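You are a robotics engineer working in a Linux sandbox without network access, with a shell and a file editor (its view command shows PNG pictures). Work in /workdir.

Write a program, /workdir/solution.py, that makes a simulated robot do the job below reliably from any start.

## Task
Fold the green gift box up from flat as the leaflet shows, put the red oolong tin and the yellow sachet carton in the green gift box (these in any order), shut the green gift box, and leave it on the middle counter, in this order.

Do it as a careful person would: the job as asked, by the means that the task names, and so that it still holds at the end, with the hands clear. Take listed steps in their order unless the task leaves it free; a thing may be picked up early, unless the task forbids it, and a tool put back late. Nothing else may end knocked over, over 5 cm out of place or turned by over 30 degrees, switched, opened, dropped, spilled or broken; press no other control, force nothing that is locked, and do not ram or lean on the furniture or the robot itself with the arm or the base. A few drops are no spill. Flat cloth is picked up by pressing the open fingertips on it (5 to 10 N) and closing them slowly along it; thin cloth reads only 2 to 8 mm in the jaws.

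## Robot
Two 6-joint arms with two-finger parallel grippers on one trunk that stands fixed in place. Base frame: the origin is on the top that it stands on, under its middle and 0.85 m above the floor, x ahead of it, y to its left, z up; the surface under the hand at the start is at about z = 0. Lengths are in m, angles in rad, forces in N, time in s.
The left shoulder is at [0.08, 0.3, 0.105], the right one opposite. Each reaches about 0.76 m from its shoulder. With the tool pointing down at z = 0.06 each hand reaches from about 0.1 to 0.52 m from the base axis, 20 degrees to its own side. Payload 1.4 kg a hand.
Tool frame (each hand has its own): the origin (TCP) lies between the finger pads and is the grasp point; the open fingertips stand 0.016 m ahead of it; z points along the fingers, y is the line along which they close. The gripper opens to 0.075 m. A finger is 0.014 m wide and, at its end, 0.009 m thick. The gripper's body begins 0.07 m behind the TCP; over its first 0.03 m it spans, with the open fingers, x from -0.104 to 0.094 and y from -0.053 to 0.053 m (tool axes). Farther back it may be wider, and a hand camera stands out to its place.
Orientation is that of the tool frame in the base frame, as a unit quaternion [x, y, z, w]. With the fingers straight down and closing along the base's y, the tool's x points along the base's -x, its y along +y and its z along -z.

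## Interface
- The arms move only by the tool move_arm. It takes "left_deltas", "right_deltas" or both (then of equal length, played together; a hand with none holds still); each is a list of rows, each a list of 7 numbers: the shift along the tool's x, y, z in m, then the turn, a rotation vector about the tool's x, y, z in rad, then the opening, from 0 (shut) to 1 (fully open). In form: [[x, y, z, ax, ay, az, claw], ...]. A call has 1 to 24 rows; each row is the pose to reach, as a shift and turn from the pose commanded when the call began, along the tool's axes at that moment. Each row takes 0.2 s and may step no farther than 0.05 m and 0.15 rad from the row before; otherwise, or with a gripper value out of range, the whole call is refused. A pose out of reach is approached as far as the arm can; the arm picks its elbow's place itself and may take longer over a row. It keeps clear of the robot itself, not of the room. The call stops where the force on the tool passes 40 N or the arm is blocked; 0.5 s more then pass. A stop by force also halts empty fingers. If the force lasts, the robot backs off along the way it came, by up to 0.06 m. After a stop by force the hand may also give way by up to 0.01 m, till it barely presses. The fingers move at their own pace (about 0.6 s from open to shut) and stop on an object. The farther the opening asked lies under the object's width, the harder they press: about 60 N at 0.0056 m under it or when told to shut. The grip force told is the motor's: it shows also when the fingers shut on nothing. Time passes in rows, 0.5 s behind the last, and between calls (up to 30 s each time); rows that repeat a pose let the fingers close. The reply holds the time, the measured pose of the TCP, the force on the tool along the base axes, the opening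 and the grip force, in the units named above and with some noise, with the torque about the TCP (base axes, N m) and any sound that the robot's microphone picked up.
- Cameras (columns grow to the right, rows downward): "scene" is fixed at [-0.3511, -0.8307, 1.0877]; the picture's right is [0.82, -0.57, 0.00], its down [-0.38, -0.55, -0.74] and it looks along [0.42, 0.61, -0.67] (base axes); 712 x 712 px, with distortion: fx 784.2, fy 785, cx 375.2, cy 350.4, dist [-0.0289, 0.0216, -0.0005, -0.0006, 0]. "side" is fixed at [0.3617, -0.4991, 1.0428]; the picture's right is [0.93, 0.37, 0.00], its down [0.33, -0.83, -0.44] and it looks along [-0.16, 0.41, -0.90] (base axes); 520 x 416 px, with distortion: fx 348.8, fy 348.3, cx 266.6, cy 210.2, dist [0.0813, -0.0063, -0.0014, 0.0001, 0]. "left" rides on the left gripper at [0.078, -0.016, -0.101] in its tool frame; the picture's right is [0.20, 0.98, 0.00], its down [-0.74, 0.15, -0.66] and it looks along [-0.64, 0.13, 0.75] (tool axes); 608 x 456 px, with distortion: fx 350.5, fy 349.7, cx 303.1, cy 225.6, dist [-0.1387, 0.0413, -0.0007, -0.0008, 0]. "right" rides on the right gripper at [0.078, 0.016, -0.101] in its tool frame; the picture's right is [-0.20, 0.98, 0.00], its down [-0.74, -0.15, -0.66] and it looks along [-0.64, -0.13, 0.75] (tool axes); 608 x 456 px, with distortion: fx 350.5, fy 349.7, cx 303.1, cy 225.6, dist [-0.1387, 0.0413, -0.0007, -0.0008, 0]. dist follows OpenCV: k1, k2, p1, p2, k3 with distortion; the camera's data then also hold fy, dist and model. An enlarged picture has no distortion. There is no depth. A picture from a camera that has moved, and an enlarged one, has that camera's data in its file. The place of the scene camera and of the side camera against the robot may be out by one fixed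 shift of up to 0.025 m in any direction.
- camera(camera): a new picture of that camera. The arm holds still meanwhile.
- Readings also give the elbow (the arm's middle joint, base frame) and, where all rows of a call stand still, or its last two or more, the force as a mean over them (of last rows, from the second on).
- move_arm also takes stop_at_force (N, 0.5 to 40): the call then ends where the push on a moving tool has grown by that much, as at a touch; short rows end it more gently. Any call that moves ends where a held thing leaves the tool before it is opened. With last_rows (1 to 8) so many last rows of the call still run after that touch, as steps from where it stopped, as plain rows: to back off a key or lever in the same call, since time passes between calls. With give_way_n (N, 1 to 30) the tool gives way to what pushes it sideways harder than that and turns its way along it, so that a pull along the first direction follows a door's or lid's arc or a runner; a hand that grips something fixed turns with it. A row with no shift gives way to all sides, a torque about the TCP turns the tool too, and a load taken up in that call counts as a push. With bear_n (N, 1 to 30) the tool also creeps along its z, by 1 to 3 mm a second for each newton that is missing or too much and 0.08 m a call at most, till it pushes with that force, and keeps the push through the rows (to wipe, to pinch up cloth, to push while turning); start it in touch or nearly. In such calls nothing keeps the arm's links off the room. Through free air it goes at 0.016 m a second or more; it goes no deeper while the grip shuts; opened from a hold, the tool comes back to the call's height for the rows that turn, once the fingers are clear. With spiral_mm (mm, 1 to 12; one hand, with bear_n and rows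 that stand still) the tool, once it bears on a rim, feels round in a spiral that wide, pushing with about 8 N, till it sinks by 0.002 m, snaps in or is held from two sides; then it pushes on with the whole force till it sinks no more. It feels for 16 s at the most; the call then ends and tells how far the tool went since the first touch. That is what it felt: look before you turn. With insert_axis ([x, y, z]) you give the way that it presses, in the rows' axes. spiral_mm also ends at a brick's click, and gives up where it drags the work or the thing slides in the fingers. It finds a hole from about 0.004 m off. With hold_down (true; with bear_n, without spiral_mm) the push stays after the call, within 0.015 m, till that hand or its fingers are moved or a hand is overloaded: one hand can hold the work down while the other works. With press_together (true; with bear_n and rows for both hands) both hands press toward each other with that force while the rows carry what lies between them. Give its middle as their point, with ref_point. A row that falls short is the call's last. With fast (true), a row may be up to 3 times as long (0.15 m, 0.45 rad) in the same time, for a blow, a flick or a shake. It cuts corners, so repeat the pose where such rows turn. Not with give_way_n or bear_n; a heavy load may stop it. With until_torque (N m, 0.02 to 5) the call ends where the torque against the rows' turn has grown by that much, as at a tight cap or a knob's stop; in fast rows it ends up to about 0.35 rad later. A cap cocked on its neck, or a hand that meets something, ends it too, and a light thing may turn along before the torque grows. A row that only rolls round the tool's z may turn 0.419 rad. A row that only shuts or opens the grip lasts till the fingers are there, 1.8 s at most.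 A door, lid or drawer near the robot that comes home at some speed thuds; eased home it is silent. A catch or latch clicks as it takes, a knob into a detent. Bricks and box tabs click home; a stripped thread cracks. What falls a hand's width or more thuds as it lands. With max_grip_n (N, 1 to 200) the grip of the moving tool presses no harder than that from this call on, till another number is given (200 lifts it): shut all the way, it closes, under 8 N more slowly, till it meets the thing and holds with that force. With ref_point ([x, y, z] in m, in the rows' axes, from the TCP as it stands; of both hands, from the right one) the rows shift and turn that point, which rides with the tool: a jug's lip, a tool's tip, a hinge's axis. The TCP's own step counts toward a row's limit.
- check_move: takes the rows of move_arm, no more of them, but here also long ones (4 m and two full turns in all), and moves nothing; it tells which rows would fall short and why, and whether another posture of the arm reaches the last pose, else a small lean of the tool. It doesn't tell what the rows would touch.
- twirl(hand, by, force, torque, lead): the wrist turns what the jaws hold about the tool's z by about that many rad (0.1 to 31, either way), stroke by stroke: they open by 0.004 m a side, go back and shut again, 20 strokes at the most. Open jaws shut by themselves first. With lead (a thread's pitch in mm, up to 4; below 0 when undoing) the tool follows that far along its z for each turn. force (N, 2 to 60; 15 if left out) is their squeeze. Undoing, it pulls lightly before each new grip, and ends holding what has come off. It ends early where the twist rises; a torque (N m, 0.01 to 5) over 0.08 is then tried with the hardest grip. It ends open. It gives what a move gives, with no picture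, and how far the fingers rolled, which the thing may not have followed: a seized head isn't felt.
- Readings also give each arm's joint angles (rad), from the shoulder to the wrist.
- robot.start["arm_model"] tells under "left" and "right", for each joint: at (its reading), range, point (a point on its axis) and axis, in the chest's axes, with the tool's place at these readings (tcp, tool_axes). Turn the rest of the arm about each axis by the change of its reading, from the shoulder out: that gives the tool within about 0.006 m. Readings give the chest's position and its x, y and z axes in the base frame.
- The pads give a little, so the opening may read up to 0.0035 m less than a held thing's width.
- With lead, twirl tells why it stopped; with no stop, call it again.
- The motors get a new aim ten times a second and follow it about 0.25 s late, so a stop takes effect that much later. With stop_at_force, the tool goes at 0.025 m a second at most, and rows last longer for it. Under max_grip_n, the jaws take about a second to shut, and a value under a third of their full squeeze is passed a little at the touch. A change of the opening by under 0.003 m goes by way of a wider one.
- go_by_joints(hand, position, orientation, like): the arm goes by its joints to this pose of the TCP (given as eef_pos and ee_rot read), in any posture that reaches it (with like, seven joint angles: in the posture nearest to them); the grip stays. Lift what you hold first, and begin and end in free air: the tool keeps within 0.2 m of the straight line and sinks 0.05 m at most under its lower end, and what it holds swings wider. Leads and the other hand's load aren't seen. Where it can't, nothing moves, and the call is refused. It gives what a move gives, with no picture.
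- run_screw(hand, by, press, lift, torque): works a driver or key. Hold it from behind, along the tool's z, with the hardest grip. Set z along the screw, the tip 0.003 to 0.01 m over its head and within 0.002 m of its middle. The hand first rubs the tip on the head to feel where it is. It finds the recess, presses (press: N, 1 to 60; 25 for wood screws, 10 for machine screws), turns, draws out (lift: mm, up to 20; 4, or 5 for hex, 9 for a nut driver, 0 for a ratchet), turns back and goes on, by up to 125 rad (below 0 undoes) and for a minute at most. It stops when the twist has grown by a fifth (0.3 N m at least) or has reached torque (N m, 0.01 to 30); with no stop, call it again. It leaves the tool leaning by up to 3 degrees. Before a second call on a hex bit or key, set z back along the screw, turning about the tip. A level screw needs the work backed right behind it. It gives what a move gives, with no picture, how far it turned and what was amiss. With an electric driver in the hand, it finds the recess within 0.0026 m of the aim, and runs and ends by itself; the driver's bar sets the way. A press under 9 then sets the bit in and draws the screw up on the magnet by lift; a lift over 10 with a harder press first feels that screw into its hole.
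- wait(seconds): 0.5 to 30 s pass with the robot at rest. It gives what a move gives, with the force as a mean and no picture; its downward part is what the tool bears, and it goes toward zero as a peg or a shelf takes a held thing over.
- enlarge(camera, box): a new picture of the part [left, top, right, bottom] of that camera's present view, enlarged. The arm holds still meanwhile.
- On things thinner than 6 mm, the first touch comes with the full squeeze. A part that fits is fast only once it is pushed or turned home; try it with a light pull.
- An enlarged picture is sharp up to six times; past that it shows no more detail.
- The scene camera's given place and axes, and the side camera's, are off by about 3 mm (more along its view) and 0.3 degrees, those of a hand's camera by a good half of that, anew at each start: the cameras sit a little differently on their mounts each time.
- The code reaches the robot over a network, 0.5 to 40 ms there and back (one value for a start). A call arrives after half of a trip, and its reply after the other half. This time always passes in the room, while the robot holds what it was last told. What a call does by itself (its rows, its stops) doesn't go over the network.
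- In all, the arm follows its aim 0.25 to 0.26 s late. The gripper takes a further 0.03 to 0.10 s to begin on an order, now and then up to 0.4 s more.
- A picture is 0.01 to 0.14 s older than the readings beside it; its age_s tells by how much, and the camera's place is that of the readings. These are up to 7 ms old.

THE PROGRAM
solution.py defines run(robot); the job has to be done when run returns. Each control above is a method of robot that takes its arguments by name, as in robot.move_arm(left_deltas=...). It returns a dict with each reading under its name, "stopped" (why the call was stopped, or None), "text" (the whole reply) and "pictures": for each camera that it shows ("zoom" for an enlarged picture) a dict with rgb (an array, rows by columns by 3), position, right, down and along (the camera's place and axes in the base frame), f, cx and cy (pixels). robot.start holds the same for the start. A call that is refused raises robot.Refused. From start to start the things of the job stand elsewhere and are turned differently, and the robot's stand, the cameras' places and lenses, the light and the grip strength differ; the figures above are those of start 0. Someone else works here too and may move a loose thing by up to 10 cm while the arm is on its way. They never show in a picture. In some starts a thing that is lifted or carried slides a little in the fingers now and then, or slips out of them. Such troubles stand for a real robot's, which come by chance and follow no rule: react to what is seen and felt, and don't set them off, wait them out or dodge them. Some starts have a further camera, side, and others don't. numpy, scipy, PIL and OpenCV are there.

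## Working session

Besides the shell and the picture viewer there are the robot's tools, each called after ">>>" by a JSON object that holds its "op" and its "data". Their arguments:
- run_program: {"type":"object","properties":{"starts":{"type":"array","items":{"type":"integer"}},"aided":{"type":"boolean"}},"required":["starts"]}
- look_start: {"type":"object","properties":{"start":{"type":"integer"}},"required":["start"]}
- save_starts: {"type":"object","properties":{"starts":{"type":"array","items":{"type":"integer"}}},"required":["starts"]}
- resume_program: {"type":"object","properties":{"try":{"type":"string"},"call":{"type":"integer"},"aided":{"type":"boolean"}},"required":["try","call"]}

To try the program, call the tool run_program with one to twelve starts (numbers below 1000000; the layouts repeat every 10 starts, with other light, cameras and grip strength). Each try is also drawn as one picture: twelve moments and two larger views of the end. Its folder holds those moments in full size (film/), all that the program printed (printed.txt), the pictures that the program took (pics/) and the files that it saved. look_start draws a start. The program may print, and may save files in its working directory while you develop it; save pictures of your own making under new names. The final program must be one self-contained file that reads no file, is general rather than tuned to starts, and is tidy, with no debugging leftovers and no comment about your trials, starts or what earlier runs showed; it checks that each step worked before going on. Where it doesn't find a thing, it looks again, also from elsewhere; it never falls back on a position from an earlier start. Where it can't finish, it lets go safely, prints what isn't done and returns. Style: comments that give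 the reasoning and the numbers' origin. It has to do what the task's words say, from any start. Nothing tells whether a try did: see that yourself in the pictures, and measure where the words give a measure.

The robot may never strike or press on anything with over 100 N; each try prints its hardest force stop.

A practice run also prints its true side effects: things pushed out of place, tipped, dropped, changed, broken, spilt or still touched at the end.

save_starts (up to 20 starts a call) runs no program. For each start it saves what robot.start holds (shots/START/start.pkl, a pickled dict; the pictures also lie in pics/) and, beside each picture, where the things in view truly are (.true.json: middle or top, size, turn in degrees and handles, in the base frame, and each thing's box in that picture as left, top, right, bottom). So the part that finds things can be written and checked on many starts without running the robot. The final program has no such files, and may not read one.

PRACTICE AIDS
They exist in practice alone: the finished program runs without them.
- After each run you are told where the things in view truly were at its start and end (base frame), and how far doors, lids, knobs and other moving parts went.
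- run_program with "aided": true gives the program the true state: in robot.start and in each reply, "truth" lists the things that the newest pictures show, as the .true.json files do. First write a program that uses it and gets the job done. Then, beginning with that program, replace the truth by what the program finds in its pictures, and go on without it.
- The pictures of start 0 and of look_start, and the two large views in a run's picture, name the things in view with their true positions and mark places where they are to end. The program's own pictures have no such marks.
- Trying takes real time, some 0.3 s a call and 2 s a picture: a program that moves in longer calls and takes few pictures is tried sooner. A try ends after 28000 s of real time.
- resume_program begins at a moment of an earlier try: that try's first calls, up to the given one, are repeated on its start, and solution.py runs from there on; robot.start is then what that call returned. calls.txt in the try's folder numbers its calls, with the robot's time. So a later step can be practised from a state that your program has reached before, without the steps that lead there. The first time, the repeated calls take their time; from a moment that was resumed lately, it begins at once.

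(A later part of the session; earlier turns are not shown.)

```bash
cd /workdir; cat src/d_motion.py
```

```text
# ---------------------------------------------------------------------------------- moving

OPEN = 75.    # the jaws' full opening
HELD = grid((-30, 0, 30), (-11, 11), [13.])    # balls of 17 mm that stand for an item in the jaws
# The controller keeps hand and wrist off the robot itself by more than their own size.
SHY = np.r_[[7] * IN_FINGERS, [0] * 20, 9, 9, 15, 0, 0, 0, 0, -7]
SURE = {'robot': 8, 'other arm': 8, 'other hand': 4, 'counter': 8}    # these need that much less room than the card
LEVER = np.array([300, 350, 300, 240, 170, 80.])                      # about how far the hand goes per rad of each joint


def way(T=None, opening=None, force=None):
    """A waypoint: tool pose, jaw opening and the force to exert. What is left out stays as it is."""
    return T, opening, None if force is None else np.asarray(force, float)


def as_way(point):
    return point if isinstance(point, tuple) else way(point)


def from_rod(points, a, b):
    share = np.clip(dot(points - a, b - a) / dot(b - a, b - a), 0, 1)
    return length(points - a - share[..., None] * (b - a))


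def columns(points):
    """Rows of x, y, z and 1 in single precision: the quickest layout for many points."""
    return np.float32([*points.reshape(-1, 3).T, np.ones(points.size // 3)])


def from_balls(points, others, radii):
    flat_, least = columns(points), np.inf
    squares = np.sum(flat_[:3] ** 2, 0) + 1
    for row, radius in zip(np.float32(np.c_[-2 * others, np.sum(others ** 2, 1)]), np.float32(radii)):
        least = np.minimum(least, np.sqrt(squares + row @ flat_) - radius)
    return least.reshape(points.shape[:-1])


class Arm:
    """What one arm was last told."""

    def __init__(self, reading, joints):
        self.sent = reading    # its command, in the robot's own terms
        self.meant, self.opening, self.force = reading, OPEN, NIL    # and what that stands for
        self.joints, self.trend = joints, np.zeros(6)
        self.adrift = False    # after a stop its command is known only roughly
        self.load = None       # the item in its jaws


class Motion:
    """Moves the fingertips in true coordinates, and takes pictures."""

    def __init__(self, robot):
        self.robot, self.reply, self.world, self.clicks = robot, robot.start, World(), 0
        self.arms = {hand: Arm(self.reading(hand), self.joints(hand)) for hand in HANDS}
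        pictures = robot.start['pictures']
        self.mounts = {hand: inv(self.reading(hand)) @ given_pose(pictures[hand]) for hand in HANDS}
        self.wary = 0    # further room kept from the robot itself, after the controller has objected to a way
        self.tints = collections.defaultdict(list)
        self.wide = {source: self.develop(picture, source) for source, picture in pictures.items()}
        self.fixed = [source for source in ('scene', 'side') if source in pictures]

    def call(self, tool, **arguments):
        try:
            reply = getattr(self.robot, tool)(**arguments)
        except self.robot.Refused as refusal:
            raise Trouble(f'{tool} was refused: {refusal}')
        if 'left_eef_pos' in reply:
            self.reply = reply
        self.clicks += 'heard: click' in reply['text']
        return reply

    def wait(self, seconds):
        self.call('wait', seconds=seconds)

    def reading(self, hand):
        return pose(np.array(self.reply[hand + '_eef_pos']) * 1e3, Rotation.from_quat(self.reply[hand + '_ee_rot']).as_matrix())

    def joints(self, hand):
        return inverse(hand, self.reading(hand))[0]

    def width(self, hand):
        return self.reply[hand + '_gripper_width'] * 1e3

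    def tool(self, hand):
        """Where the tool truly is. Joints that trail by more than their slack bear a load, and bend under it."""
        q, calibration = self.joints(hand), self.world.calibration(hand)
        trail = inverse(hand, self.arms[hand].sent)[0] - q
        load = np.sign(trail) * np.maximum(abs(trail) - SLACK, 0) / GIVE
        return true_tool(hand, calibration, q - flex(calibration) * load)

    def posture(self, hand, T):
        """True joint angles for a true tool pose, and their margin to the limits of the readings."""
        calibration = self.world.calibration(hand)
        q, margin = inverse(hand, inv(footing(hand, calibration)) @ T)
        read = q - offsets(hand, calibration, q)
        return q, min(margin + .05, np.min(read - LOW), np.min(HIGH - read))

    def bodies(self, hand, q, opening):
        """The arm's balls at each row of true joint angles: where they are, and where the controller takes them to be."""
        q, calibration = np.atleast_2d(q), self.world.calibration(hand)
        return (apply(footing(hand, calibration), balls(hand, q, opening)),
                balls(hand, q - offsets(hand, calibration, q.mean(0)), opening))

    def body(self, hand, T=None):
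        """The same for one arm as it stands, or as it would with its tool at T."""
        q = self.posture(hand, self.tool(hand) if T is None else T)[0]
        return [part[0] for part in self.bodies(hand, q, self.width(hand))]

    # Pictures.

    def develop(self, picture, source):
        self.tints[source].append(tint_of(picture['rgb']))
        post = np.c_[np.r_[np.linspace(*POST, 14), [20 * Z]], [22] * 14 + [50]]
        robot_balls = np.vstack([np.c_[self.body(hand)[0], RADII] for hand in HANDS] + [post])
        return View(picture, source, np.median(self.tints[source], 0), robot_balls, self.mounts.get(source))

    def view(self, source, points=None, margin=30):
        """A new picture, enlarged to these points and a margin round them if any are given."""
        if points is None:
            return self.develop(self.call('camera', camera=source)['pictures'][source], source)
        wide = self.wide[source]
        wide.pose = self.world.camera(wide, self.world.state)
        pixels = wide.pixels(points)
        low, high = pixels.min(0), pixels.max(0)
        share = np.clip(np.max((high - low + 2 * margin / wide.scale(points.mean(0))) / wide.size), 1 / 6, 1)
        corner = np.clip((low + high - share * wide.size) / 2, 0, (1 - share) * wide.size)
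        frame = [int(x) for x in (*corner, *corner + share * wide.size)]
        return self.develop(self.call('enlarge', camera=source, box=frame)['pictures']['zoom'], source)

    # Moves along given ways.

    def command(self, hand, T, force):
        """The pose to ask for: ahead of each joint by its slack, and by what it gives under the force."""
        arm, calibration = self.arms[hand], self.world.calibration(hand)
        q, margin = self.posture(hand, T)
        if margin < -.06:
            raise Trouble(f'a pose is beyond the reach of the {hand} arm')
        push = torques(hand, q, force)[1]
        q = q - offsets(hand, calibration, q)
        moves = abs(q - arm.joints) > .0015
        arm.trend = np.where(moves, np.sign(q - arm.joints), arm.trend / 2)
        arm.joints = np.where(moves, q, arm.joints)
        return forward(hand, np.clip(q + arm.trend * SLACK + (GIVE + flex(calibration)) * push, LOW + .02, HIGH - .02))

    def move(self, hand, *ways, **options):
        self.move_together({hand: ways}, **options)

    def move_together(self, ways, step=8, twist=4.6, rest=0, **options):
        """Passes through waypoints, in rows of at most step mm and twist degrees, and rests for some rows."""
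        rows = {hand: [] for hand in ways}
        for points in zip(*ways.values()):
            legs, count = {}, 1
            for hand, point in zip(ways, points):
                arm = self.arms[hand]
                start = arm.meant, arm.opening, arm.force
                legs[hand] = start, [old if new is None else new for old, new in zip(start, as_way(point))]
                arm.meant, arm.opening, arm.force = legs[hand][1]
                distance, angle = gap(start[0], arm.meant)
                # The arm is ten times softer sideways, so a change of force there is a long step.
                pressing = norm((arm.force - start[2]) * [1, 1, .2]) / 2
                count = max(count, int(np.ceil(max(distance / step, angle / twist, pressing) - 1e-6)))
            for share in np.arange(1, count + 1) / count:
                for hand, ((T0, w0, F0), (T1, w1, F1)) in legs.items():
                    rows[hand].append((self.command(hand, mix(T0, T1, share), F0 + share * (F1 - F0)), w0 + share * (w1 - w0)))
        self.send({hand: part + part[-1:] * rest for hand, part in rows.items()}, options)

    def send(self, rows, options):
        """Plays rows of (command, opening), 24 to a call and within the limits of a row."""
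        for _ in range(40):
            batch, origin, last = {hand: [] for hand in rows}, [], {hand: self.arms[hand].sent for hand in rows}
            for i, row in enumerate(zip(*rows.values())):
                count = int(max(np.max(np.divide(gap(last[hand], T), (49, 8.4))) for hand, (T, _) in zip(rows, row))) + 1
                for hand, (T, opening) in zip(rows, row):
                    batch[hand] += [(mix(last[hand], T, share), opening) for share in np.arange(1, count + 1) / count]
                    last[hand] = T
                origin += [i] * count
            deltas = {}
            for hand, part in batch.items():
                steps = [(inv(self.arms[hand].sent) @ T, opening) for T, opening in part[:24]]
                deltas[hand + '_deltas'] = [np.r_[T[:3, 3] / 1e3, np.radians(rotvec(T[:3, :3])), np.clip(opening / OPEN, 0, 1)].tolist()
                                            for T, opening in steps]
            reply = self.call('move_arm', **deltas, **options)
            stop = reply['stopped'] or next((line for line in reply['text'].split('\n') if 'out of reach' in line), None)
            if stop is None:
                for hand, part in batch.items():
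                    self.arms[hand].sent = part[:24][-1][0]
                if len(origin) <= 24:
                    return
                rows = {hand: part[24:] for hand, part in batch.items()}
                continue
            # A stop sets the commands of both hands to where they are.
            resting = {hand: (arm.sent, arm.opening) for hand, arm in self.arms.items()}
            for hand in HANDS if reply['stopped'] else rows:
                self.arms[hand].sent, self.arms[hand].adrift = self.reading(hand), True
            # Card that gives way between the jaws is taken for a thing that has left them: go on.
            if 'left the tool' not in stop or any(arm.load for arm in self.arms.values()):
                raise Trouble(stop)
            done = min(int(re.search(r'row (\d+)', stop).group(1)), len(origin)) - 1
            rows = {hand: batch[hand][done:] if hand in batch else [resting[hand]] * (len(origin) - done) for hand in HANDS}
        raise Trouble('a move was stopped again and again')

    def feel(self, poses):
        """How much higher than these poses the fingertips meet a surface. 5 mm too deep is about 15 N."""
        self.move_together({hand: [up(3) @ T, up(-5) @ T] for hand, T in poses.items()}, step=3)
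        return {hand: (apply(self.tool(hand), TIP) - apply(T, TIP))[2] + .03 * max(self.reply[hand + '_wrist_force'][2], 0)
                for hand, T in poses.items()}

    # Moves through free air.

    def gaps(self, hand, q, opening, other=None):
        """Gap from each ball of this arm, at each row of joint angles, to each obstacle. The other hand
        is where it stands, or at the pose given."""
        world, q, gaps = self.world, np.atleast_2d(q), {}
        poses, others = fold(world.angles, world.box), self.body(OTHER[hand], other)
        points, own = self.bodies(hand, q, opening)
        points, radii = points[:, :IN_HAND + 9], RADII[:IN_HAND + 9]
        gaps['other arm'] = from_balls(own[:, :IN_HAND + 9], others[1], RADII) - radii - 8
        if self.arms[hand].load:
            *_, knuckle, _, _, R = links(hand, q)
            held = apply(footing(hand, world.calibration(hand)), knuckle[:, None] + (HELD + HAND) @ np.swapaxes(R, 1, 2))
            points, radii = np.concatenate([points, held], 1), np.r_[radii, [17] * len(HELD)]
        flat_, shape = columns(points), (3, *points.shape[:2])
        for name, outside in zip(NAMES, OUTSIDE):
            u, v, z = (np.float32(inv(poses[name])[:3]) @ flat_).reshape(shape)
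            gaps[name] = np.sqrt(lookup(outside, u, v) ** 2 + np.maximum(abs(z - CARD / 2) - CARD / 2, 0) ** 2) - radii
        for name, T in world.items.items():
            local = (np.float32(inv(T)[:3]) @ flat_).reshape(shape)
            gaps[name] = norm(np.maximum(abs(local) - ITEMS[name][:, None, None] / 2, 0), axis=0) - radii
        gaps['counter'] = points[..., 2] - radii
        if world.leaflet:
            foot, right, left = world.leaflet
            before = (foot + LEAFLET_LEAN * points[..., 2] - points[..., 0]) * .91
            beside = np.maximum(right - points[..., 1], points[..., 1] - left) - 30
            gaps['leaflet'] = np.maximum(before, beside) - radii - 5
        gaps['other hand'] = from_balls(points, others[0][:IN_HAND], RADII[:IN_HAND]) - radii - 3
        near, foot = own[:, :IN_HAND + 3], FOOT[hand]
        gaps['robot'] = np.min([from_rod(near, foot - 100 * Z, foot - 31 * Z) - 62,
                                from_rod(near, own[:, IN_HAND + 13, None], own[:, IN_HAND + 8, None]) - 45,
                                length(near - 26 * Z) - 50, from_rod(near, *POST) - 19,
                                length(near - [-17, foot[1], -2]) - 138], 0) - RADII[:IN_HAND + 3] - SHY
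        return gaps

    def room(self, hand, q, opening):
        return np.min([part.min(1) for part in self.gaps(hand, q, opening).values()], 0)

    def ease(self, hand, T, opening, other=None):
        """What a working pose has to spare, up to 15 mm: from the robot, the leaflet and the joints' limits."""
        q, margin = self.posture(hand, T)
        gaps = self.gaps(hand, q, opening, other)
        return min(15, 80 * margin, *[gaps[name].min() for name in ('robot', 'other arm', 'other hand', 'leaflet') if name in gaps])

    def toll(self, hand, q, opening):
        """What a mm of way costs at each row of joint angles, and the least room there. The cost rises steeply
        under 22 mm: a light touch would shift the card."""
        room = np.array([part.min(1) + SURE.get(name, 0) - self.wary * (name in ('robot', 'other arm'))
                         for name, part in self.gaps(hand, q, opening).items()])
        lack = np.maximum(22 - room, 0)
        return 1 + np.sum((lack / 4) ** 2 + (lack / 9) ** 6, 0), room.min(0)

    def survey(self, hand, starts, ends, opening, stride):
        """For legs that are straight in joint space: their costs, and postures along them with the room there."""
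        lengths = norm((ends - starts) * LEVER, axis=1)
        counts = (lengths / stride).astype(int) + 1
        q = np.vstack([a + np.outer(np.arange(n) + .5, b - a) / n for a, b, n in zip(starts, ends, counts)])
        toll, room = np.hstack([self.toll(hand, part, opening) for part in np.array_split(q, len(q) // 800 + 1)])
        cuts = np.cumsum(counts)[:-1]
        return 10 + lengths * np.add.reduceat(toll, np.r_[0, cuts]) / counts, np.split(q, cuts), np.split(room, cuts)

    def vias(self, hand, corners, opening, chance, spread):
        """Postures with room at which a way may bend: back from its ends, and scattered round it."""
        stand, poses = footing(hand, self.world.calibration(hand)), []
        for q in corners[[0, -1]]:
            T = stand @ forward(hand, q)
            poses += [T @ up(-chance.uniform(20, 90)), up(chance.uniform(20, 70)) @ T]
        marks = np.r_[0, np.cumsum(norm(np.diff(corners, axis=0) * LEVER, axis=1))]
        line = np.array([np.interp(np.linspace(0, marks[-1], 12), marks, column) for column in corners.T]).T
        groups = [[self.posture(hand, T)[0]] for T in poses]
        for q in np.repeat(line, [3] + [2] * 10 + [3], 0):    # of each group, the nearest with room is taken
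            T, reach = stand @ forward(hand, q), spread * chance.uniform(.3, 1)
            groups.append([self.posture(hand, pose(reach * chance.normal(size=3)) @ T)[0] for _ in range(3)]
                          + list(q + chance.normal(size=(9, 6)) * reach / LEVER))
        q = np.clip(np.vstack(groups), LOW + .1, HIGH - .1)
        tolls = np.split(self.toll(hand, q, opening)[0], np.cumsum([len(group) for group in groups])[:-1])
        q = np.split(q, np.cumsum([len(group) for group in groups])[:-1])
        return [group[np.argmin(toll)] for group, toll in zip(q, tolls) if toll.min() < 60]

    def route(self, hand, q0, q1, opening):
        """A way with room, as legs of postures and the room at them. It begins straight, and is bent at
        scattered postures for as long as that is needed: all legs between them are surveyed roughly, and
        those of the cheapest chain closely."""
        chance, corners = np.random.default_rng(len(self.tints['scene'])), np.array([q0, q1])
        ends = self.toll(hand, corners, opening)[1]
        for spread, enough in ((70, 19), (40, 15), (110, 12), (30, 10), (150, 8), (50, 6), (90, 4), (25, 0), (25, -5)):
            _, postures, rooms = self.survey(hand, corners[:-1], corners[1:], opening, 7)
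            gone = 7 * np.arange(sum(map(len, rooms)))    # near its ends a way cannot have much more room than these
            needed = np.minimum(min(enough, 0) - 1 + np.minimum(ends[0] + gone / 6, ends[1] + gone[::-1] / 6), enough)
            if ends[1] < -15:
                break
            if np.all(np.concatenate(rooms) >= needed):
                return [(np.r_[q, [end]], room) for q, end, room in zip(postures, corners[1:], rooms)]
            nodes = np.array([q0, q1, *corners[1:-1], *self.vias(hand, corners, opening, chance, spread)])
            a, b = np.triu_indices(len(nodes), 1)
            costs, close = np.zeros((len(nodes),) * 2), np.zeros((len(nodes),) * 2, bool)
            costs[a, b] = self.survey(hand, nodes[a], nodes[b], opening, 50)[0]
            while True:
                before, chain = dijkstra(costs, False, 1, return_predecessors=True)[1], [0]
                while chain[-1] != 1:
                    chain.append(before[chain[-1]])
                a, b = np.sort([chain[:-1], chain[1:]], 0)
                if close[a, b].all():
                    break
                costs[a, b], close[a, b] = self.survey(hand, nodes[a], nodes[b], opening, 9)[0], True
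            corners = nodes[chain]
        raise Blocked(f'there is no free way for the {hand} hand')

    def travel(self, hand, T, opening=None):
        """Takes a hand through free air to a pose."""
        arm = self.arms[hand]
        for self.wary in (0, 12, 24):
            try:
                self.take_route(hand, T, arm.opening if opening is None else opening)
                break
            except Trouble as trouble:
                if 'would meet' not in str(trouble) or self.wary == 24:
                    raise
        if arm.adrift:    # an absolute command puts the record right again
            self.call('go_by_joints', hand=hand, position=(arm.sent[:3, 3] / 1e3).tolist(),
                      orientation=Rotation.from_matrix(arm.sent[:3, :3]).as_quat().tolist(), like=self.reply[hand + '_joint angles'])
            arm.adrift = False

    def take_route(self, hand, T, opening):
        """The soft wrist trails in fast rows, so where there is little room they shrink from 35 mm to 10."""
        arm = self.arms[hand]
        arm.meant, arm.force = self.tool(hand), NIL
        stand, q = footing(hand, self.world.calibration(hand)), self.posture(hand, arm.meant)[0]
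        kept = [arm.meant] * int(1 + max(arm.opening - opening, 0) // 25)    # rows for the jaws to narrow
        for postures, rooms in self.route(hand, q, self.posture(hand, T)[0], self.width(hand) if arm.load else opening):
            poses = [stand @ forward(hand, q) for q in postures]
            for this, following, room in zip(poses, poses[1:], rooms):
                if np.max(np.divide(gap(kept[-1], following), (34, 6.5))) > np.clip(room / 30, .3, 1):
                    kept.append(this)
            kept.append(poses[-1])
        self.move(hand, *[way(P, opening) for P in kept[1:-1] + [T]], step=35, twist=6.6)
```

```bash
cd /workdir; cat src/a_geometry.py; cat dev/wrap.py; cat dev/q.py; cat dev/lg.sh
```

```text
"""Folds the green gift box, packs the red tin and the yellow carton, and shuts the box.

Lengths are in mm, forces in N, angles in degrees (joint angles in rad); poses are 4 x 4 matrices.

The program keeps a model of the box (its pose and sixteen creases) and fits it to pictures after
every step. The same fit calibrates the cameras and the arms, whose readings alone are several
degrees off. What the model shows decides the next step, so a step that failed is done again.
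"""
import collections
import contextlib
import copy
import itertools
import re

import cv2
import numpy as np
from scipy.sparse.csgraph import dijkstra
from scipy.spatial.transform import Rotation


class Trouble(Exception):
    """A step did not go as meant: let go, look, and decide anew."""


class Blocked(Trouble):
    """There is no free way to a pose; nothing has moved."""


# ---------------------------------------------------------------------------------- geometry

X, Y, Z = np.eye(3)
NIL = np.zeros(3)
HANDS = ('left', 'right')
SIGN = {'left': 1, 'right': -1}
OTHER = {'left': 'right', 'right': 'left'}
norm = np.linalg.norm


def unit(v):
    return np.asarray(v, float) / norm(v)


def dot(a, b):
    return np.einsum('...i,...i->...', a, b)


def length(vectors):
    return np.sqrt(dot(vectors, vectors))


def heading(azimuth):
    return np.array([np.cos(np.radians(azimuth)), np.sin(np.radians(azimuth)), 0])


def bearing(v):
    return np.degrees(np.arctan2(v[1], v[0]))


def wrap(angle):
    return (angle + 180) % 360 - 180


def spin(vector):
    """Rotation matrix of a rotation vector in degrees."""
    return cv2.Rodrigues(np.radians(np.asarray(vector, float)))[0]


def turn(axis, angle):
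    return spin(unit(axis) * angle)


def rotvec(R):
    return np.degrees(cv2.Rodrigues(np.ascontiguousarray(R))[0][:, 0])


def pose(p=NIL, R=np.eye(3)):
    T = np.eye(4)
    T[:3, :3], T[:3, 3] = R, p
    return T


def up(z):
    return pose([0, 0, z])


def flat(x, y, yaw):
    return pose([x, y, 0], turn(Z, yaw))


def about(point, vector):
    R = spin(vector)
    return pose(point - R @ point, R)


def inv(T):
    return pose(-T[:3, :3].T @ T[:3, 3], T[:3, :3].T)


def apply(T, points):
    return np.asarray(points, float) @ T[:3, :3].T + T[:3, 3]


def mix(A, B, share):
    """The pose that share of the way from A to B."""
    return pose(A[:3, 3] + share * (B[:3, 3] - A[:3, 3]), A[:3, :3] @ spin(share * rotvec(A[:3, :3].T @ B[:3, :3])))


def gap(A, B):
    """Distance and angle between two poses."""
    return norm(A[:3, 3] - B[:3, 3]), norm(rotvec(A[:3, :3].T @ B[:3, :3]))


def blend(x, table):
    """Row of a table, interpolated at x in its first column."""
    columns = np.array(table, float).T
    return [np.interp(x, columns[0], column) for column in columns[1:]]


# ---------------------------------------------------------------------------------- the box
# The box's frame lies under the middle of its floor: x (called u) towards the lid, y (v) to the
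# left. Panels are outlined where they lie in the flat blank; sizes are measured from pictures of it.
# A crease reads 0 when flat and 90 when the box is finished.

CARD = 3.0
HALF_DEPTH, HALF_WIDTH, HEIGHT = 51.4, 83.3, 61.1
LID_FOOT, LID_END, TUCK_END = 112.5, 212.1, 266.0
EAR_FOOT, WING_FOOT = 80.0, 72.3
OUTER_END, TOP_END, INNER_END = 144.3, 151.0, 209.5
LETTER = {1: 'L', -1: 'R'}


def _panels():
    """name: (parent, a point on the crease, outline)"""
    def both(half):
        return half + [(u, -v) for u, v in half[::-1]]

    def strip(u0, u1, v):
        return both([(u0, v), (u1, v)])

    notch = [(11 * np.cos(a) - LID_FOOT, 11 * np.sin(a)) for a in np.radians([15, 45, 70, 90])]
    tuck = [(LID_END, 67), (246, 67), (253.7, 65.5), (260.1, 61.1), (264.5, 54.7), (TUCK_END, 47)]
    ear = [(54.5, EAR_FOOT), (54.5, 123), (58.5, 127.3), (93.5, 127.3), (108, 103), (109.7, EAR_FOOT)]
    wing = [(114, WING_FOOT), (118, 87), (127, 100), (140, 112), (155.5, 122.5), (185.5, 122.5), (204, WING_FOOT)]
    outer = [(-52, HALF_WIDTH), (-52, OUTER_END), (52, OUTER_END), (52, HALF_WIDTH)]
    top = [(-48.5, OUTER_END), (-48.5, TOP_END), (48.5, TOP_END), (48.5, OUTER_END)]
    inner = [(-48.2, TOP_END), (-45, INNER_END), (-10, INNER_END), (-8, 212.5), (8, 212.5), (10, INNER_END),
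             (45, INNER_END), (48.2, TOP_END)]
    panels = {'floor': (None, None, strip(-HALF_DEPTH, HALF_DEPTH, HALF_WIDTH)),
              'front': ('floor', (-HALF_DEPTH, 0), both(notch + [(-LID_FOOT, EAR_FOOT), (-HALF_DEPTH, EAR_FOOT)])),
              'back': ('floor', (HALF_DEPTH, 0), strip(HALF_DEPTH, LID_FOOT, EAR_FOOT)),
              'lid': ('back', (LID_FOOT, 0), strip(LID_FOOT, LID_END, WING_FOOT)),
              'tuck': ('lid', (LID_END, 0), both(tuck))}
    for s, k in LETTER.items():
        for name, parent, v, outline in (('front ear', 'front', EAR_FOOT, [(-u, v) for u, v in ear]),
                                         ('back ear', 'back', EAR_FOOT, ear), ('wing', 'lid', WING_FOOT, wing),
                                         ('outer', 'floor', HALF_WIDTH, outer), ('top', 'outer' + k, OUTER_END, top),
                                         ('inner', 'top' + k, TOP_END, inner)):
            panels[name + k] = (parent, (0, s * v), [(u, s * w) for u, w in outline])
    return panels


PANELS = _panels()
NAMES = list(PANELS)
CREASES = NAMES[1:]


def _hinge(name):
    """A point on the crease (at mid-thickness), its axis, and the way from it to the panel's free end."""
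    point = np.array([*PANELS[name][1], CARD / 2])
    out = np.sign([point[0], point[1], 0])
    return point, np.cross(out, Z), out


def _twist(point, axis):
    A = np.zeros((4, 4))
    A[:3, :3] = np.cross(np.eye(3), axis)
    A[:3, 3] = np.cross(point, axis)
    return A


def _hangs_on(panel, crease):
    return panel is not None and (panel == crease or _hangs_on(PANELS[panel][0], crease))


HINGE = {name: _hinge(name) for name in CREASES}
TWIST = {name: _twist(*HINGE[name][:2]) for name in CREASES}
HANGS_ON = np.array([[_hangs_on(panel, crease) for crease in CREASES] for panel in NAMES])


def fold(angles, box=np.eye(4)):
    """Pose of every panel. Creases not named are flat; angles may be arrays, for many boxes at once."""
    poses = {'floor': box}
    for name in CREASES:
        a, A = np.radians(angles.get(name, 0))[..., None, None], TWIST[name]
        poses[name] = poses[PANELS[name][0]] @ (np.eye(4) + np.sin(a) * A + (1 - np.cos(a)) * (A @ A))
    return poses


def _map():
    """Which panel lies where in the blank, four cells to the mm, with 80 mm of margin."""
    cells = np.full((620 * 4, 560 * 4), 255, np.uint8)
    for i, name in enumerate(NAMES):
        corners = (np.array(PANELS[name][2]) + [200, 310]) * 4 - .5
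        cv2.fillPoly(cells, [np.round(corners * 16).astype(np.int32)], i, shift=4)
    return cells


PANEL_MAP = _map()
OUTSIDE = np.array([cv2.distanceTransform((PANEL_MAP[2::4, 2::4] != i).astype(np.uint8), cv2.DIST_L2, 5)
                    for i in range(len(NAMES))])


def lookup(cells, u, v, per_mm=1):
    rows = np.clip((v + 310) * per_mm, 0, cells.shape[0] - 1).astype(int)
    return cells[rows, np.clip((u + 200) * per_mm, 0, cells.shape[1] - 1).astype(int)]


def cast(poses, eye, rays, names=NAMES):
    """What each ray meets first: distance, panel number (-1: none), and whether it is a face, not a cut edge."""
    far, who, face = np.full(len(rays), np.inf), np.full(len(rays), -1), np.zeros(len(rays), bool)
    for name in names:
        i, start, way = NAMES.index(name), apply(inv(poses[name]), eye), rays @ poses[name][:3, :3]
        for z, out in ((CARD, 1), (0, -1)):
            t = (z - start[2]) / np.where(abs(way[:, 2]) < 1e-9, 1e-9, way[:, 2])
            near = np.flatnonzero((t > 0) & (t < far))
            near = near[lookup(PANEL_MAP, start[0] + t[near] * way[near, 0], start[1] + t[near] * way[near, 1], 4) == i]
            far[near], who[near], face[near] = t[near], i, (start[2] - z) * out > 0
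    return far, who, face


RIM_STEP = 3.0


def _rims():
    """Points along the cut edges: panel number, place, and the way out of the panel."""
    rows = []
    for i, name in enumerate(NAMES):
        outline = np.array(PANELS[name][2], float)
        for a, b in zip(outline, np.roll(outline, -1, 0)):
            count = int(norm(b - a) / RIM_STEP) - 1
            for share in (np.arange(count) + 1) / (count + 1):
                p, along = a + share * (b - a), unit(b - a)
                for out in ([-along[1], along[0]], [along[1], -along[0]]):
                    if lookup(PANEL_MAP, *(p + .8 * np.array(out)), 4) == 255:
                        rows.append([i, *p, CARD / 2, *out, 0])
    rows = np.array(rows)
    return rows[:, 0].astype(int), rows[:, 1:4], rows[:, 4:]


def _folds():
    """Points along the creases: panel number, its parent's number, place, and the crease's axis."""
    rows = []
    for name in CREASES:
        point, axis, out = HINGE[name]
        corners = np.c_[PANELS[name][2], np.zeros(len(PANELS[name][2]))]
        ends = corners[abs((corners - point) @ out) < .1] @ axis
        for along in np.arange(ends.min() + RIM_STEP, ends.max() - RIM_STEP, RIM_STEP):
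            rows.append([NAMES.index(name), NAMES.index(PANELS[name][0]), *point + along * axis, *axis])
    rows = np.array(rows)
    return rows[:, 0].astype(int), rows[:, 1].astype(int), rows[:, 2:5], rows[:, 5:]


RIM_PANEL, RIM_POINT, RIM_OUT = _rims()
FOLD_PANEL, FOLD_PARENT, FOLD_POINT, FOLD_AXIS = _folds()


def stacked(poses):
    return np.stack(np.broadcast_arrays(*[poses[name] for name in NAMES]), -3)


def carry(frames, points):
    """Each point, moved by its own frame."""
    return swing(frames, points) + frames[..., :3, 3]


def swing(frames, vectors):
    return np.einsum('...ij,...j->...i', frames[..., :3, :3], vectors)


def _hull(name):
    """Sixteen corners round the panel, for drawing it."""
    corners = list(cv2.convexHull(np.float32(PANELS[name][2]))[:, 0])
    while len(corners) < 16:
        i = int(np.argmax([norm(corners[k] - corners[k - 1]) for k in range(len(corners))]))
        corners.insert(i, (corners[i] + corners[i - 1]) / 2)
    return np.c_[corners, np.full(16, CARD / 2), np.ones(16)]


HULL = {name: _hull(name) for name in NAMES}


def outlines(poses, names=NAMES):
    """Corners of these panels in the room: boxes x panels x corners x 3."""
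    parts = [HULL[name] @ np.swapaxes(poses[name].reshape(-1, 4, 4), 1, 2) for name in names]
    return np.stack(np.broadcast_arrays(*parts), 1)[..., :3]


# ======================================================================= DEV WRAPPER (not in the final program)
import glob as _glob, json as _json, pickle as _pickle, time as _time, traceback as _tb, os as _os, sys as _sys
np.set_printoptions(precision=1, suppress=True, linewidth=220)
TRUE = {'front wall': 'front', 'back wall': 'back', 'lid': 'lid', 'tuck flap': 'tuck'}
for _s, _k in (('left', 'L'), ('right', 'R')):
    TRUE.update({_s + ' ' + a: b + _k for a, b in (('front ear', 'front ear'), ('back ear', 'back ear'), ('lid wing', 'wing'), ('outer wall', 'outer'), ('wall top', 'top'), ('inner wall', 'inner'))})
CHEAT = False; STOP_AT = None; MAX_TROUBLES = 4; MAX_TIME = 1900; PROBE = False
class Halt(Exception): pass
def short(n): return n.replace('front ear', 'fe').replace('back ear', 'be').replace('outer', 'o').replace('inner', 'i').replace('wing', 'w').replace('top', 't').replace('front', 'F').replace('back', 'B')
class Spy:
    def __init__(s, robot):
        s.r = robot; s.start = robot.start; s.Refused = robot.Refused; s.n = 0; s.truth = {}; s.fresh = {}; s.t = robot.start.get('time_s', 0)
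        s.f = open('log.txt', 'w'); s.take(robot.start)
    def log(s, *a): print('%4d %6.1f' % (s.n, s.t), *a, file=s.f, flush=True)
    def take(s, r):
        for t in r.get('truth') or []: s.truth[t['name']] = t; s.fresh[t['name']] = s.n
        s.t = r.get('time_s', s.t)
    def __getattr__(s, tool):
        def f(**k):
            who = '<'.join(x.name for x in _tb.extract_stack(limit=12)[::-1] if x.name not in ('f', 'call', 'send', 'move_together', 'move', 'follow', '<listcomp>', 'work', 'run', 'step', '<module>', 'wrapped', '_run_code', '_run_module_as_main', 'main'))[:60]
            s.n += 1
            try: r = getattr(s.r, tool)(**k)
            except s.Refused as e: s.log(tool, who, 'REFUSED', e); raise
            s.take(r)
            if tool in ('camera', 'enlarge'):
                for p in r['pictures'].values(): p['call'] = s.n
                return r
            hs = [h for h in HANDS if h + '_deltas' in k] or ([k['hand']] if 'hand' in k else [])
            extra = [l for l in r['text'].split('\n') if not re.match(r'(left_|right_|time_s|chest|done|truth)', l) and l.strip() and 'joints allow' not in l and 'head pan' not in l]
            if 'would meet' in r['text']:
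                P = [balls(h, inverse(h, pose(np.array(r[h + '_eef_pos']) * 1e3, Rotation.from_quat(r[h + '_ee_rot']).as_matrix()))[0], r[h + '_gripper_width'] * 1e3)[0] for h in HANDS]
                D = norm(P[0][:, None] - P[1][None], axis=2) - RADII[:, None] - RADII; a, b = np.unravel_index(D.argmin(), D.shape)
                s.log('MEET', a - IN_HAND, b - IN_HAND, '%.0f' % D.min(), r['left_joint angles'], r['right_joint angles'])
            s.log(tool[:4], who, *['%s%d F%s w%.1f g%.0f' % (h[0], len(k.get(h + '_deltas', ())), np.round(r[h + '_wrist_force']).astype(int), r[h + '_gripper_width'] * 1e3, r[h + '_finger_force']) for h in hs], ' | '.join(extra)[:230], s.delta())
            return r
        return f
    def delta(s):
        b, a = s.state()
        if b is None: return ''
        b0, a0 = s.__dict__.setdefault('seen', (b.copy(), dict(a))); out = []
        if norm(b[:2] - b0[:2]) > 3 or abs(b[2] - b0[2]) > 2 or abs(b[3] - b0[3]) > 1.5: out.append('box%d,%d,%d' % tuple(b[:3]) + ('^%d' % b[3] if b[3] else '')); b0[:] = b
        for n in a:
            if abs(a[n] - a0.get(n, 0)) > 2.5: out.append('%s%.0f' % (short(n), a[n])); a0[n] = a[n]
        return '{' + ' '.join(out) + '}' if out else ''
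    def state(s):
        b = s.truth.get('green gift box')
        return (None if b is None else np.array([b['centre'][0] * 1e3, b['centre'][1] * 1e3, wrap(b['yaw'] + 90), b['tilt']])), {v: s.truth['green gift box ' + k]['now'] for k, v in TRUE.items() if 'green gift box ' + k in s.truth}
_view_init = View.__init__
def _init(self, picture, source, tint, robot_balls, mount=None):
    _view_init(self, picture, source, tint, robot_balls, mount)
    self.raw = dict(picture={k: v for k, v in picture.items() if k != 'rgb'}, jpg=cv2.imencode('.png', picture['rgb'][..., ::-1], [cv2.IMWRITE_PNG_COMPRESSION, 1])[1], source=source, tint=tint, robot_balls=robot_balls, mount=mount)
View.__init__ = _init
SPY = None
def _record(name):
    inner = getattr(World, name)
    def wrapped(self, views, *a, **k):
        before = _pickle.dumps(self.__dict__); c0 = _time.process_time()
        out = inner(self, views, *a, **k); cpu = _time.process_time() - c0
        vs = views if isinstance(views, list) else [views]; tb, ta = SPY.state()
        with open('lk_%d_%s.pkl' % (SPY.n, name[-4:]), 'ab') as f: _pickle.dump(dict(n=SPY.n, name=name, before=before, after=self.__dict__, views=[v.raw for v in vs], a=a, k=k, truth=dict(SPY.truth), fresh=dict(SPY.fresh), out=out), f)
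        if name in ('update', 'find_blank', 'calibrate'):
            e = self.angles; txt = '%s[%s] fit %.2f n%d box %s' % (name[:6].upper(), ''.join(v.source[:2] for v in vs), self.agreement, 0, self.state[[0, 1, 5]])
            if tb is not None: txt += ' err %s' % (self.state[[0, 1, 5]] - tb[:3]) + (' TILT%d' % tb[3] if tb[3] else '')
            txt += ' ' + ' '.join('%s %.0f%s' % (short(n), e[n], '' if abs(e[n] - ta.get(n, e[n])) < 3 else '(%.0f%s)' % (ta[n], '!' * int(abs(e[n] - ta[n]) > 8))) for n in CREASES if abs(e[n]) > 3 or abs(ta.get(n, 0)) > 3)
            SPY.log(txt, 'cpu%.1f' % cpu)
            if CHEAT and name == 'update' and tb is not None:
                self.expect(flat(*tb[:3]), ta); self.covariance[:22], self.covariance[:, :22] = 0, 0; self.covariance[:22, :22] = np.eye(22); self.agreement = 1
        elif name == 'find_item':
            t = SPY.truth.get({'tin': 'red oolong tin', 'carton': 'yellow sachet carton'}[a[0]])
            SPY.log('ITEM', a[0], ''.join(v.source[:2] for v in vs), None if out is None else (out[:3, 3], round(bearing(out[:3, 0]) % 180)), t and ('true', np.array(t['centre']) * 1e3, t['yaw'] % 180, t['tilt']))
        else: SPY.log('LEAFLET', self.leaflet, [(t['centre'][0] * 1e3 - 96.5, t['centre'][1] * 1e3) for n, t in SPY.truth.items() if 'leaflet' in n])
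        return out
    setattr(World, name, wrapped)
for _n in ('update', 'find_blank', 'calibrate', 'find_item', 'find_leaflet'): _record(_n)
class DevJob(Job):
    troubles = 0; hist = ()
    def checkpoint(s):
        s.wait(.5); r = s.reply
        d = {k: v for k, v in s.__dict__.items() if k not in ('robot', 'reply', 'wide', 'world', 'arms')}
        _pickle.dump(dict(job=d, world=s.world.__dict__, arms={h: a.__dict__ for h, a in s.arms.items()}, wide={k: v.raw for k, v in s.wide.items()}, n=SPY.n, truth=SPY.truth), open('ck_%d.pkl' % SPY.n, 'wb'))
        with open('ck.txt', 'a') as f: print(SPY.n, r['time_s'], *r['left_eef_pos'], *r['right_eef_pos'], file=f)
    def next_step(s):
        step = Job.next_step(s)
        label = step and ' '.join([step[0].__name__, *map(str, step[1:])])
        s.checkpoint()
        SPY.log('======', label, 'cpu %.0f' % _time.process_time()); s.hist += ('%s@%d' % (label and short(label).replace(' ', ''), SPY.n),)
        if SPY.t > MAX_TIME or STOP_AT and label and re.match(STOP_AT, label): raise Halt(label)
        return step
    def recover(s):
        SPY.log('TROUBLE', _sys.exc_info()[1], '>'.join('%s:%d' % (x.name, x.lineno) for x in _tb.extract_tb(_sys.exc_info()[2])[1:]))
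        s.troubles += 1; s.hist += ('!',)
        if s.troubles > MAX_TROUBLES: raise Halt('too many troubles')
        Job.recover(s)
def unraw(raw):
    return View({**raw['picture'], 'rgb': np.ascontiguousarray(cv2.imdecode(raw['jpg'], 1)[..., ::-1])}, raw['source'], raw['tint'], raw['robot_balls'], raw['mount'])
def restore(spy):
    r = spy.start; key = np.r_[r['time_s'] / 300, r['left_eef_pos'], r['right_eef_pos']]; best = []
    for f in _glob.glob('/workdir/runs/*/ck.txt'):
        for row in np.loadtxt(f, ndmin=2): best.append((round(norm(np.r_[row[1] / 300, row[2:]] - key), 4), f, int(row[0])))
    miss, f, n = min(best); print('resumed', f[14:-7], n, 'miss', miss)
    c = _pickle.load(open(f[:-4] + '_%d.pkl' % n, 'rb')); j = DevJob.__new__(DevJob); j.__dict__.update(c['job']); j.robot, j.reply = spy, r
    j.world = World(); j.world.__dict__.update(c['world']); j.arms = {h: Arm(None, None) for h in HANDS}
    for h in HANDS: j.arms[h].__dict__.update(c['arms'][h])
    j.wide = {k: unraw(v) for k, v in c['wide'].items()}; spy.n = c['n']; spy.truth = {**c['truth'], **spy.truth}; j.troubles = 0; j.hist = ()
    for k, v in Bench_defaults().items(): j.__dict__.setdefault(k, v)
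    return j
def Bench_defaults(): return {'clicks': 0, 'wary': 0}
def first(job): pass
def run(robot):
    global SPY
    SPY = Spy(robot); job = None
    try:
        if robot.start['time_s'] > 0: job = restore(SPY); first(job)
        else: job = DevJob(SPY); job.get_bearings()
        job.work()
    except Trouble as e:
        print('Giving up:', e); SPY.log('GIVEUP', e, '>'.join('%s:%d' % (x.name, x.lineno) for x in _tb.extract_tb(e.__traceback__))); job.let_go()
    except Halt as e: print('halt', e)
    except Exception as e: print('CRASH', repr(e), [(f.name, f.lineno) for f in _tb.extract_tb(e.__traceback__)][-5:]); SPY.log(_tb.format_exc())
    SPY.log('END', job and job.missing()); print(len(job.hist), 'steps; last', *job.hist[-3:], 'missing', len(job.missing()), 'cpu %.0f' % _time.process_time(), 'MB', __import__('resource').getrusage(0).ru_maxrss // 1024)
import sys; sys.argv=['x']
exec(open('/workdir/dev/dryrun.py').read().split("if __name__")[0])
def setup(n):
    r,th=shot(n); f=Fake(r); j=Dry(f); f.job=j; j.rec=[]; j.worst={}; j.pics=0; W=j.world
    b,_=from_truth(th); W.expect(flat(*b))
    L=([v for k,v in th.items() if 'leaflet' in k]+[dict(centre=[.5,.14])])[0]; W.leaflet=(L['centre'][0]*1e3-96.5,L['centre'][1]*1e3-210,L['centre'][1]*1e3+210)
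    for k,nm in (('tin','red oolong tin'),('carton','yellow sachet carton')): W.items[k]=pose(np.array(th[nm]['centre'])*1e3,turn(Z,th[nm]['yaw']))
    return j
def rob(j,hand,T,op):
    q,m=j.posture(hand,T); own=balls(hand,q,op); near, foot = own[:, :IN_HAND + 3], FOOT[hand]
    parts=np.array([from_rod(near, foot - 100 * Z, foot - 31 * Z) - 62,from_rod(near, own[:, IN_HAND + 13, None], own[:, IN_HAND + 8, None]) - 45,norm(near - 26 * Z, axis=-1) - 50, from_rod(near, *POST) - 19,norm(near - [-17, foot[1], -2], axis=-1) - 138])[:,0]- RADII[:IN_HAND + 3] - SHY
    i,b=np.unravel_index(parts.argmin(),parts.shape); return '%s/%d=%.0f'%(['col','upper','postfoot','post','housing'][i],b-IN_FINGERS,parts.min())
def put(j,h,T,op=0):
    q,m=j.posture(h,T); r=q-offsets(h,j.world.calibration(h),q); R=forward(h,r); j.robot.T[h]=R; j.robot.r[h+'_gripper_width']=op/1e3; j.reply=j.robot.rep(); a=j.arms[h]; a.sent=R; a.meant=T; a.opening=op
def score(j,h,T,op=0,skip=()):
    q,m=j.posture(h,T); g=j.gaps(h,q,op)
    v={k:(x[:,IN_FINGERS:].min() if k in NAMES or k=='counter' else x.min()) for k,x in g.items() if k not in skip}
    k=min(v,key=v.get); return v[k],k,np.degrees(m)
def fromck(path,n):
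    j=setup(n); c=pickle.load(open(path,'rb')); j.world.__dict__.update(c['world']); return j
def name(i): return 'finger' if i<IN_FINGERS else 'palm%d'%(i-IN_FINGERS) if i<IN_HAND else ['knuckle','j5','wrist','f1','f2','f3','f4','f5','elbow'][min(i-IN_HAND,8)]
def pair(j,TL,TR,op=0):
    out=[]
    for read in (0,1):
        P=[]
        for h,T in (('left',TL),('right',TR)):
            q=j.posture(h,T)[0]; c=j.world.calibration(h)
            P.append(balls(h,q-offsets(h,c,q),op)[0] if read else apply(footing(h,c),balls(h,q,op)[0]))
        D=norm(P[0][:,None]-P[1][None],axis=2)-RADII[:,None]-RADII; a,b=np.unravel_index(D.argmin(),D.shape); out.append('%s-%s %.0f'%(name(a),name(b),D.min()))
    return out
def replay(run,n,cls=None):
    s=int(run.split('start')[1]); j=setup(s%10); c=pickle.load(open('/workdir/runs/%s/ck_%d.pkl'%(run,n),'rb')); j.world.__dict__.update(c['world']); j.__dict__.update(c['job'])
    for h in HANDS:
        j.arms[h].__dict__.update(c['arms'][h]); q=j.posture(h,j.arms[h].meant)[0]; j.robot.T[h]=j.arms[h].sent=forward(h,q-offsets(h,j.world.calibration(h),q)); j.robot.r[h+'_gripper_width']=j.arms[h].opening/1e3
    j.reply=j.robot.rep()
    r0=Motion.route
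    def route(s,hand,q0,q1,opening,**k):
        c0=time.process_time(); ch=r0(s,hand,q0,q1,opening,**k); cpu=time.process_time()-c0; p=np.vstack([[q0]]+[c[0] for c in ch])
        g=s.gaps(hand,p,opening); m=np.array([v.min(1)+SURE.get(k,0) for k,v in g.items()]); r=m.min(0); i=r.argmin()
        print(' route',hand[0],len(ch),'legs len %.0f/%.0f'%(norm(np.diff(p,axis=0)*LEVER,axis=1).sum(),norm((q1-q0)*LEVER)),'cpu%.1f'%cpu,'min %.0f %s at %d/%d'%(r[i],list(g)[m[:,i].argmin()],i,len(r)-1),[int(x.min()) for x in np.array_split(r,min(10,len(r)))])
        return ch
    j.route=lambda *a,**k: route(j,*a,**k)
    return j
#!/bin/bash
# lg.sh RUN_START from to [width]
awk -v a=$2 -v b=$3 '$1>=a && $1<=b' /workdir/runs/$1*/log.txt | grep -v "wait<checkpoint" | sed -E 's/(\| )?head pan, tilt: \[[^]]*\]//; s/ +/ /g; s/\[ /[/g; s/ cpu[0-9.]+$//; s/ move / /; s/stops so far: [0-9]+, the hardest at [0-9]+ N( \|)?//; s/; the commanded pose is now the measured one//; s/\(the readings are from after the stop\)//; s/take_route<//; s/ n0 / /; s/UPDATE/U/; s/travel<way_is_free<face/face/' | cut -c1-${4:-200}
```

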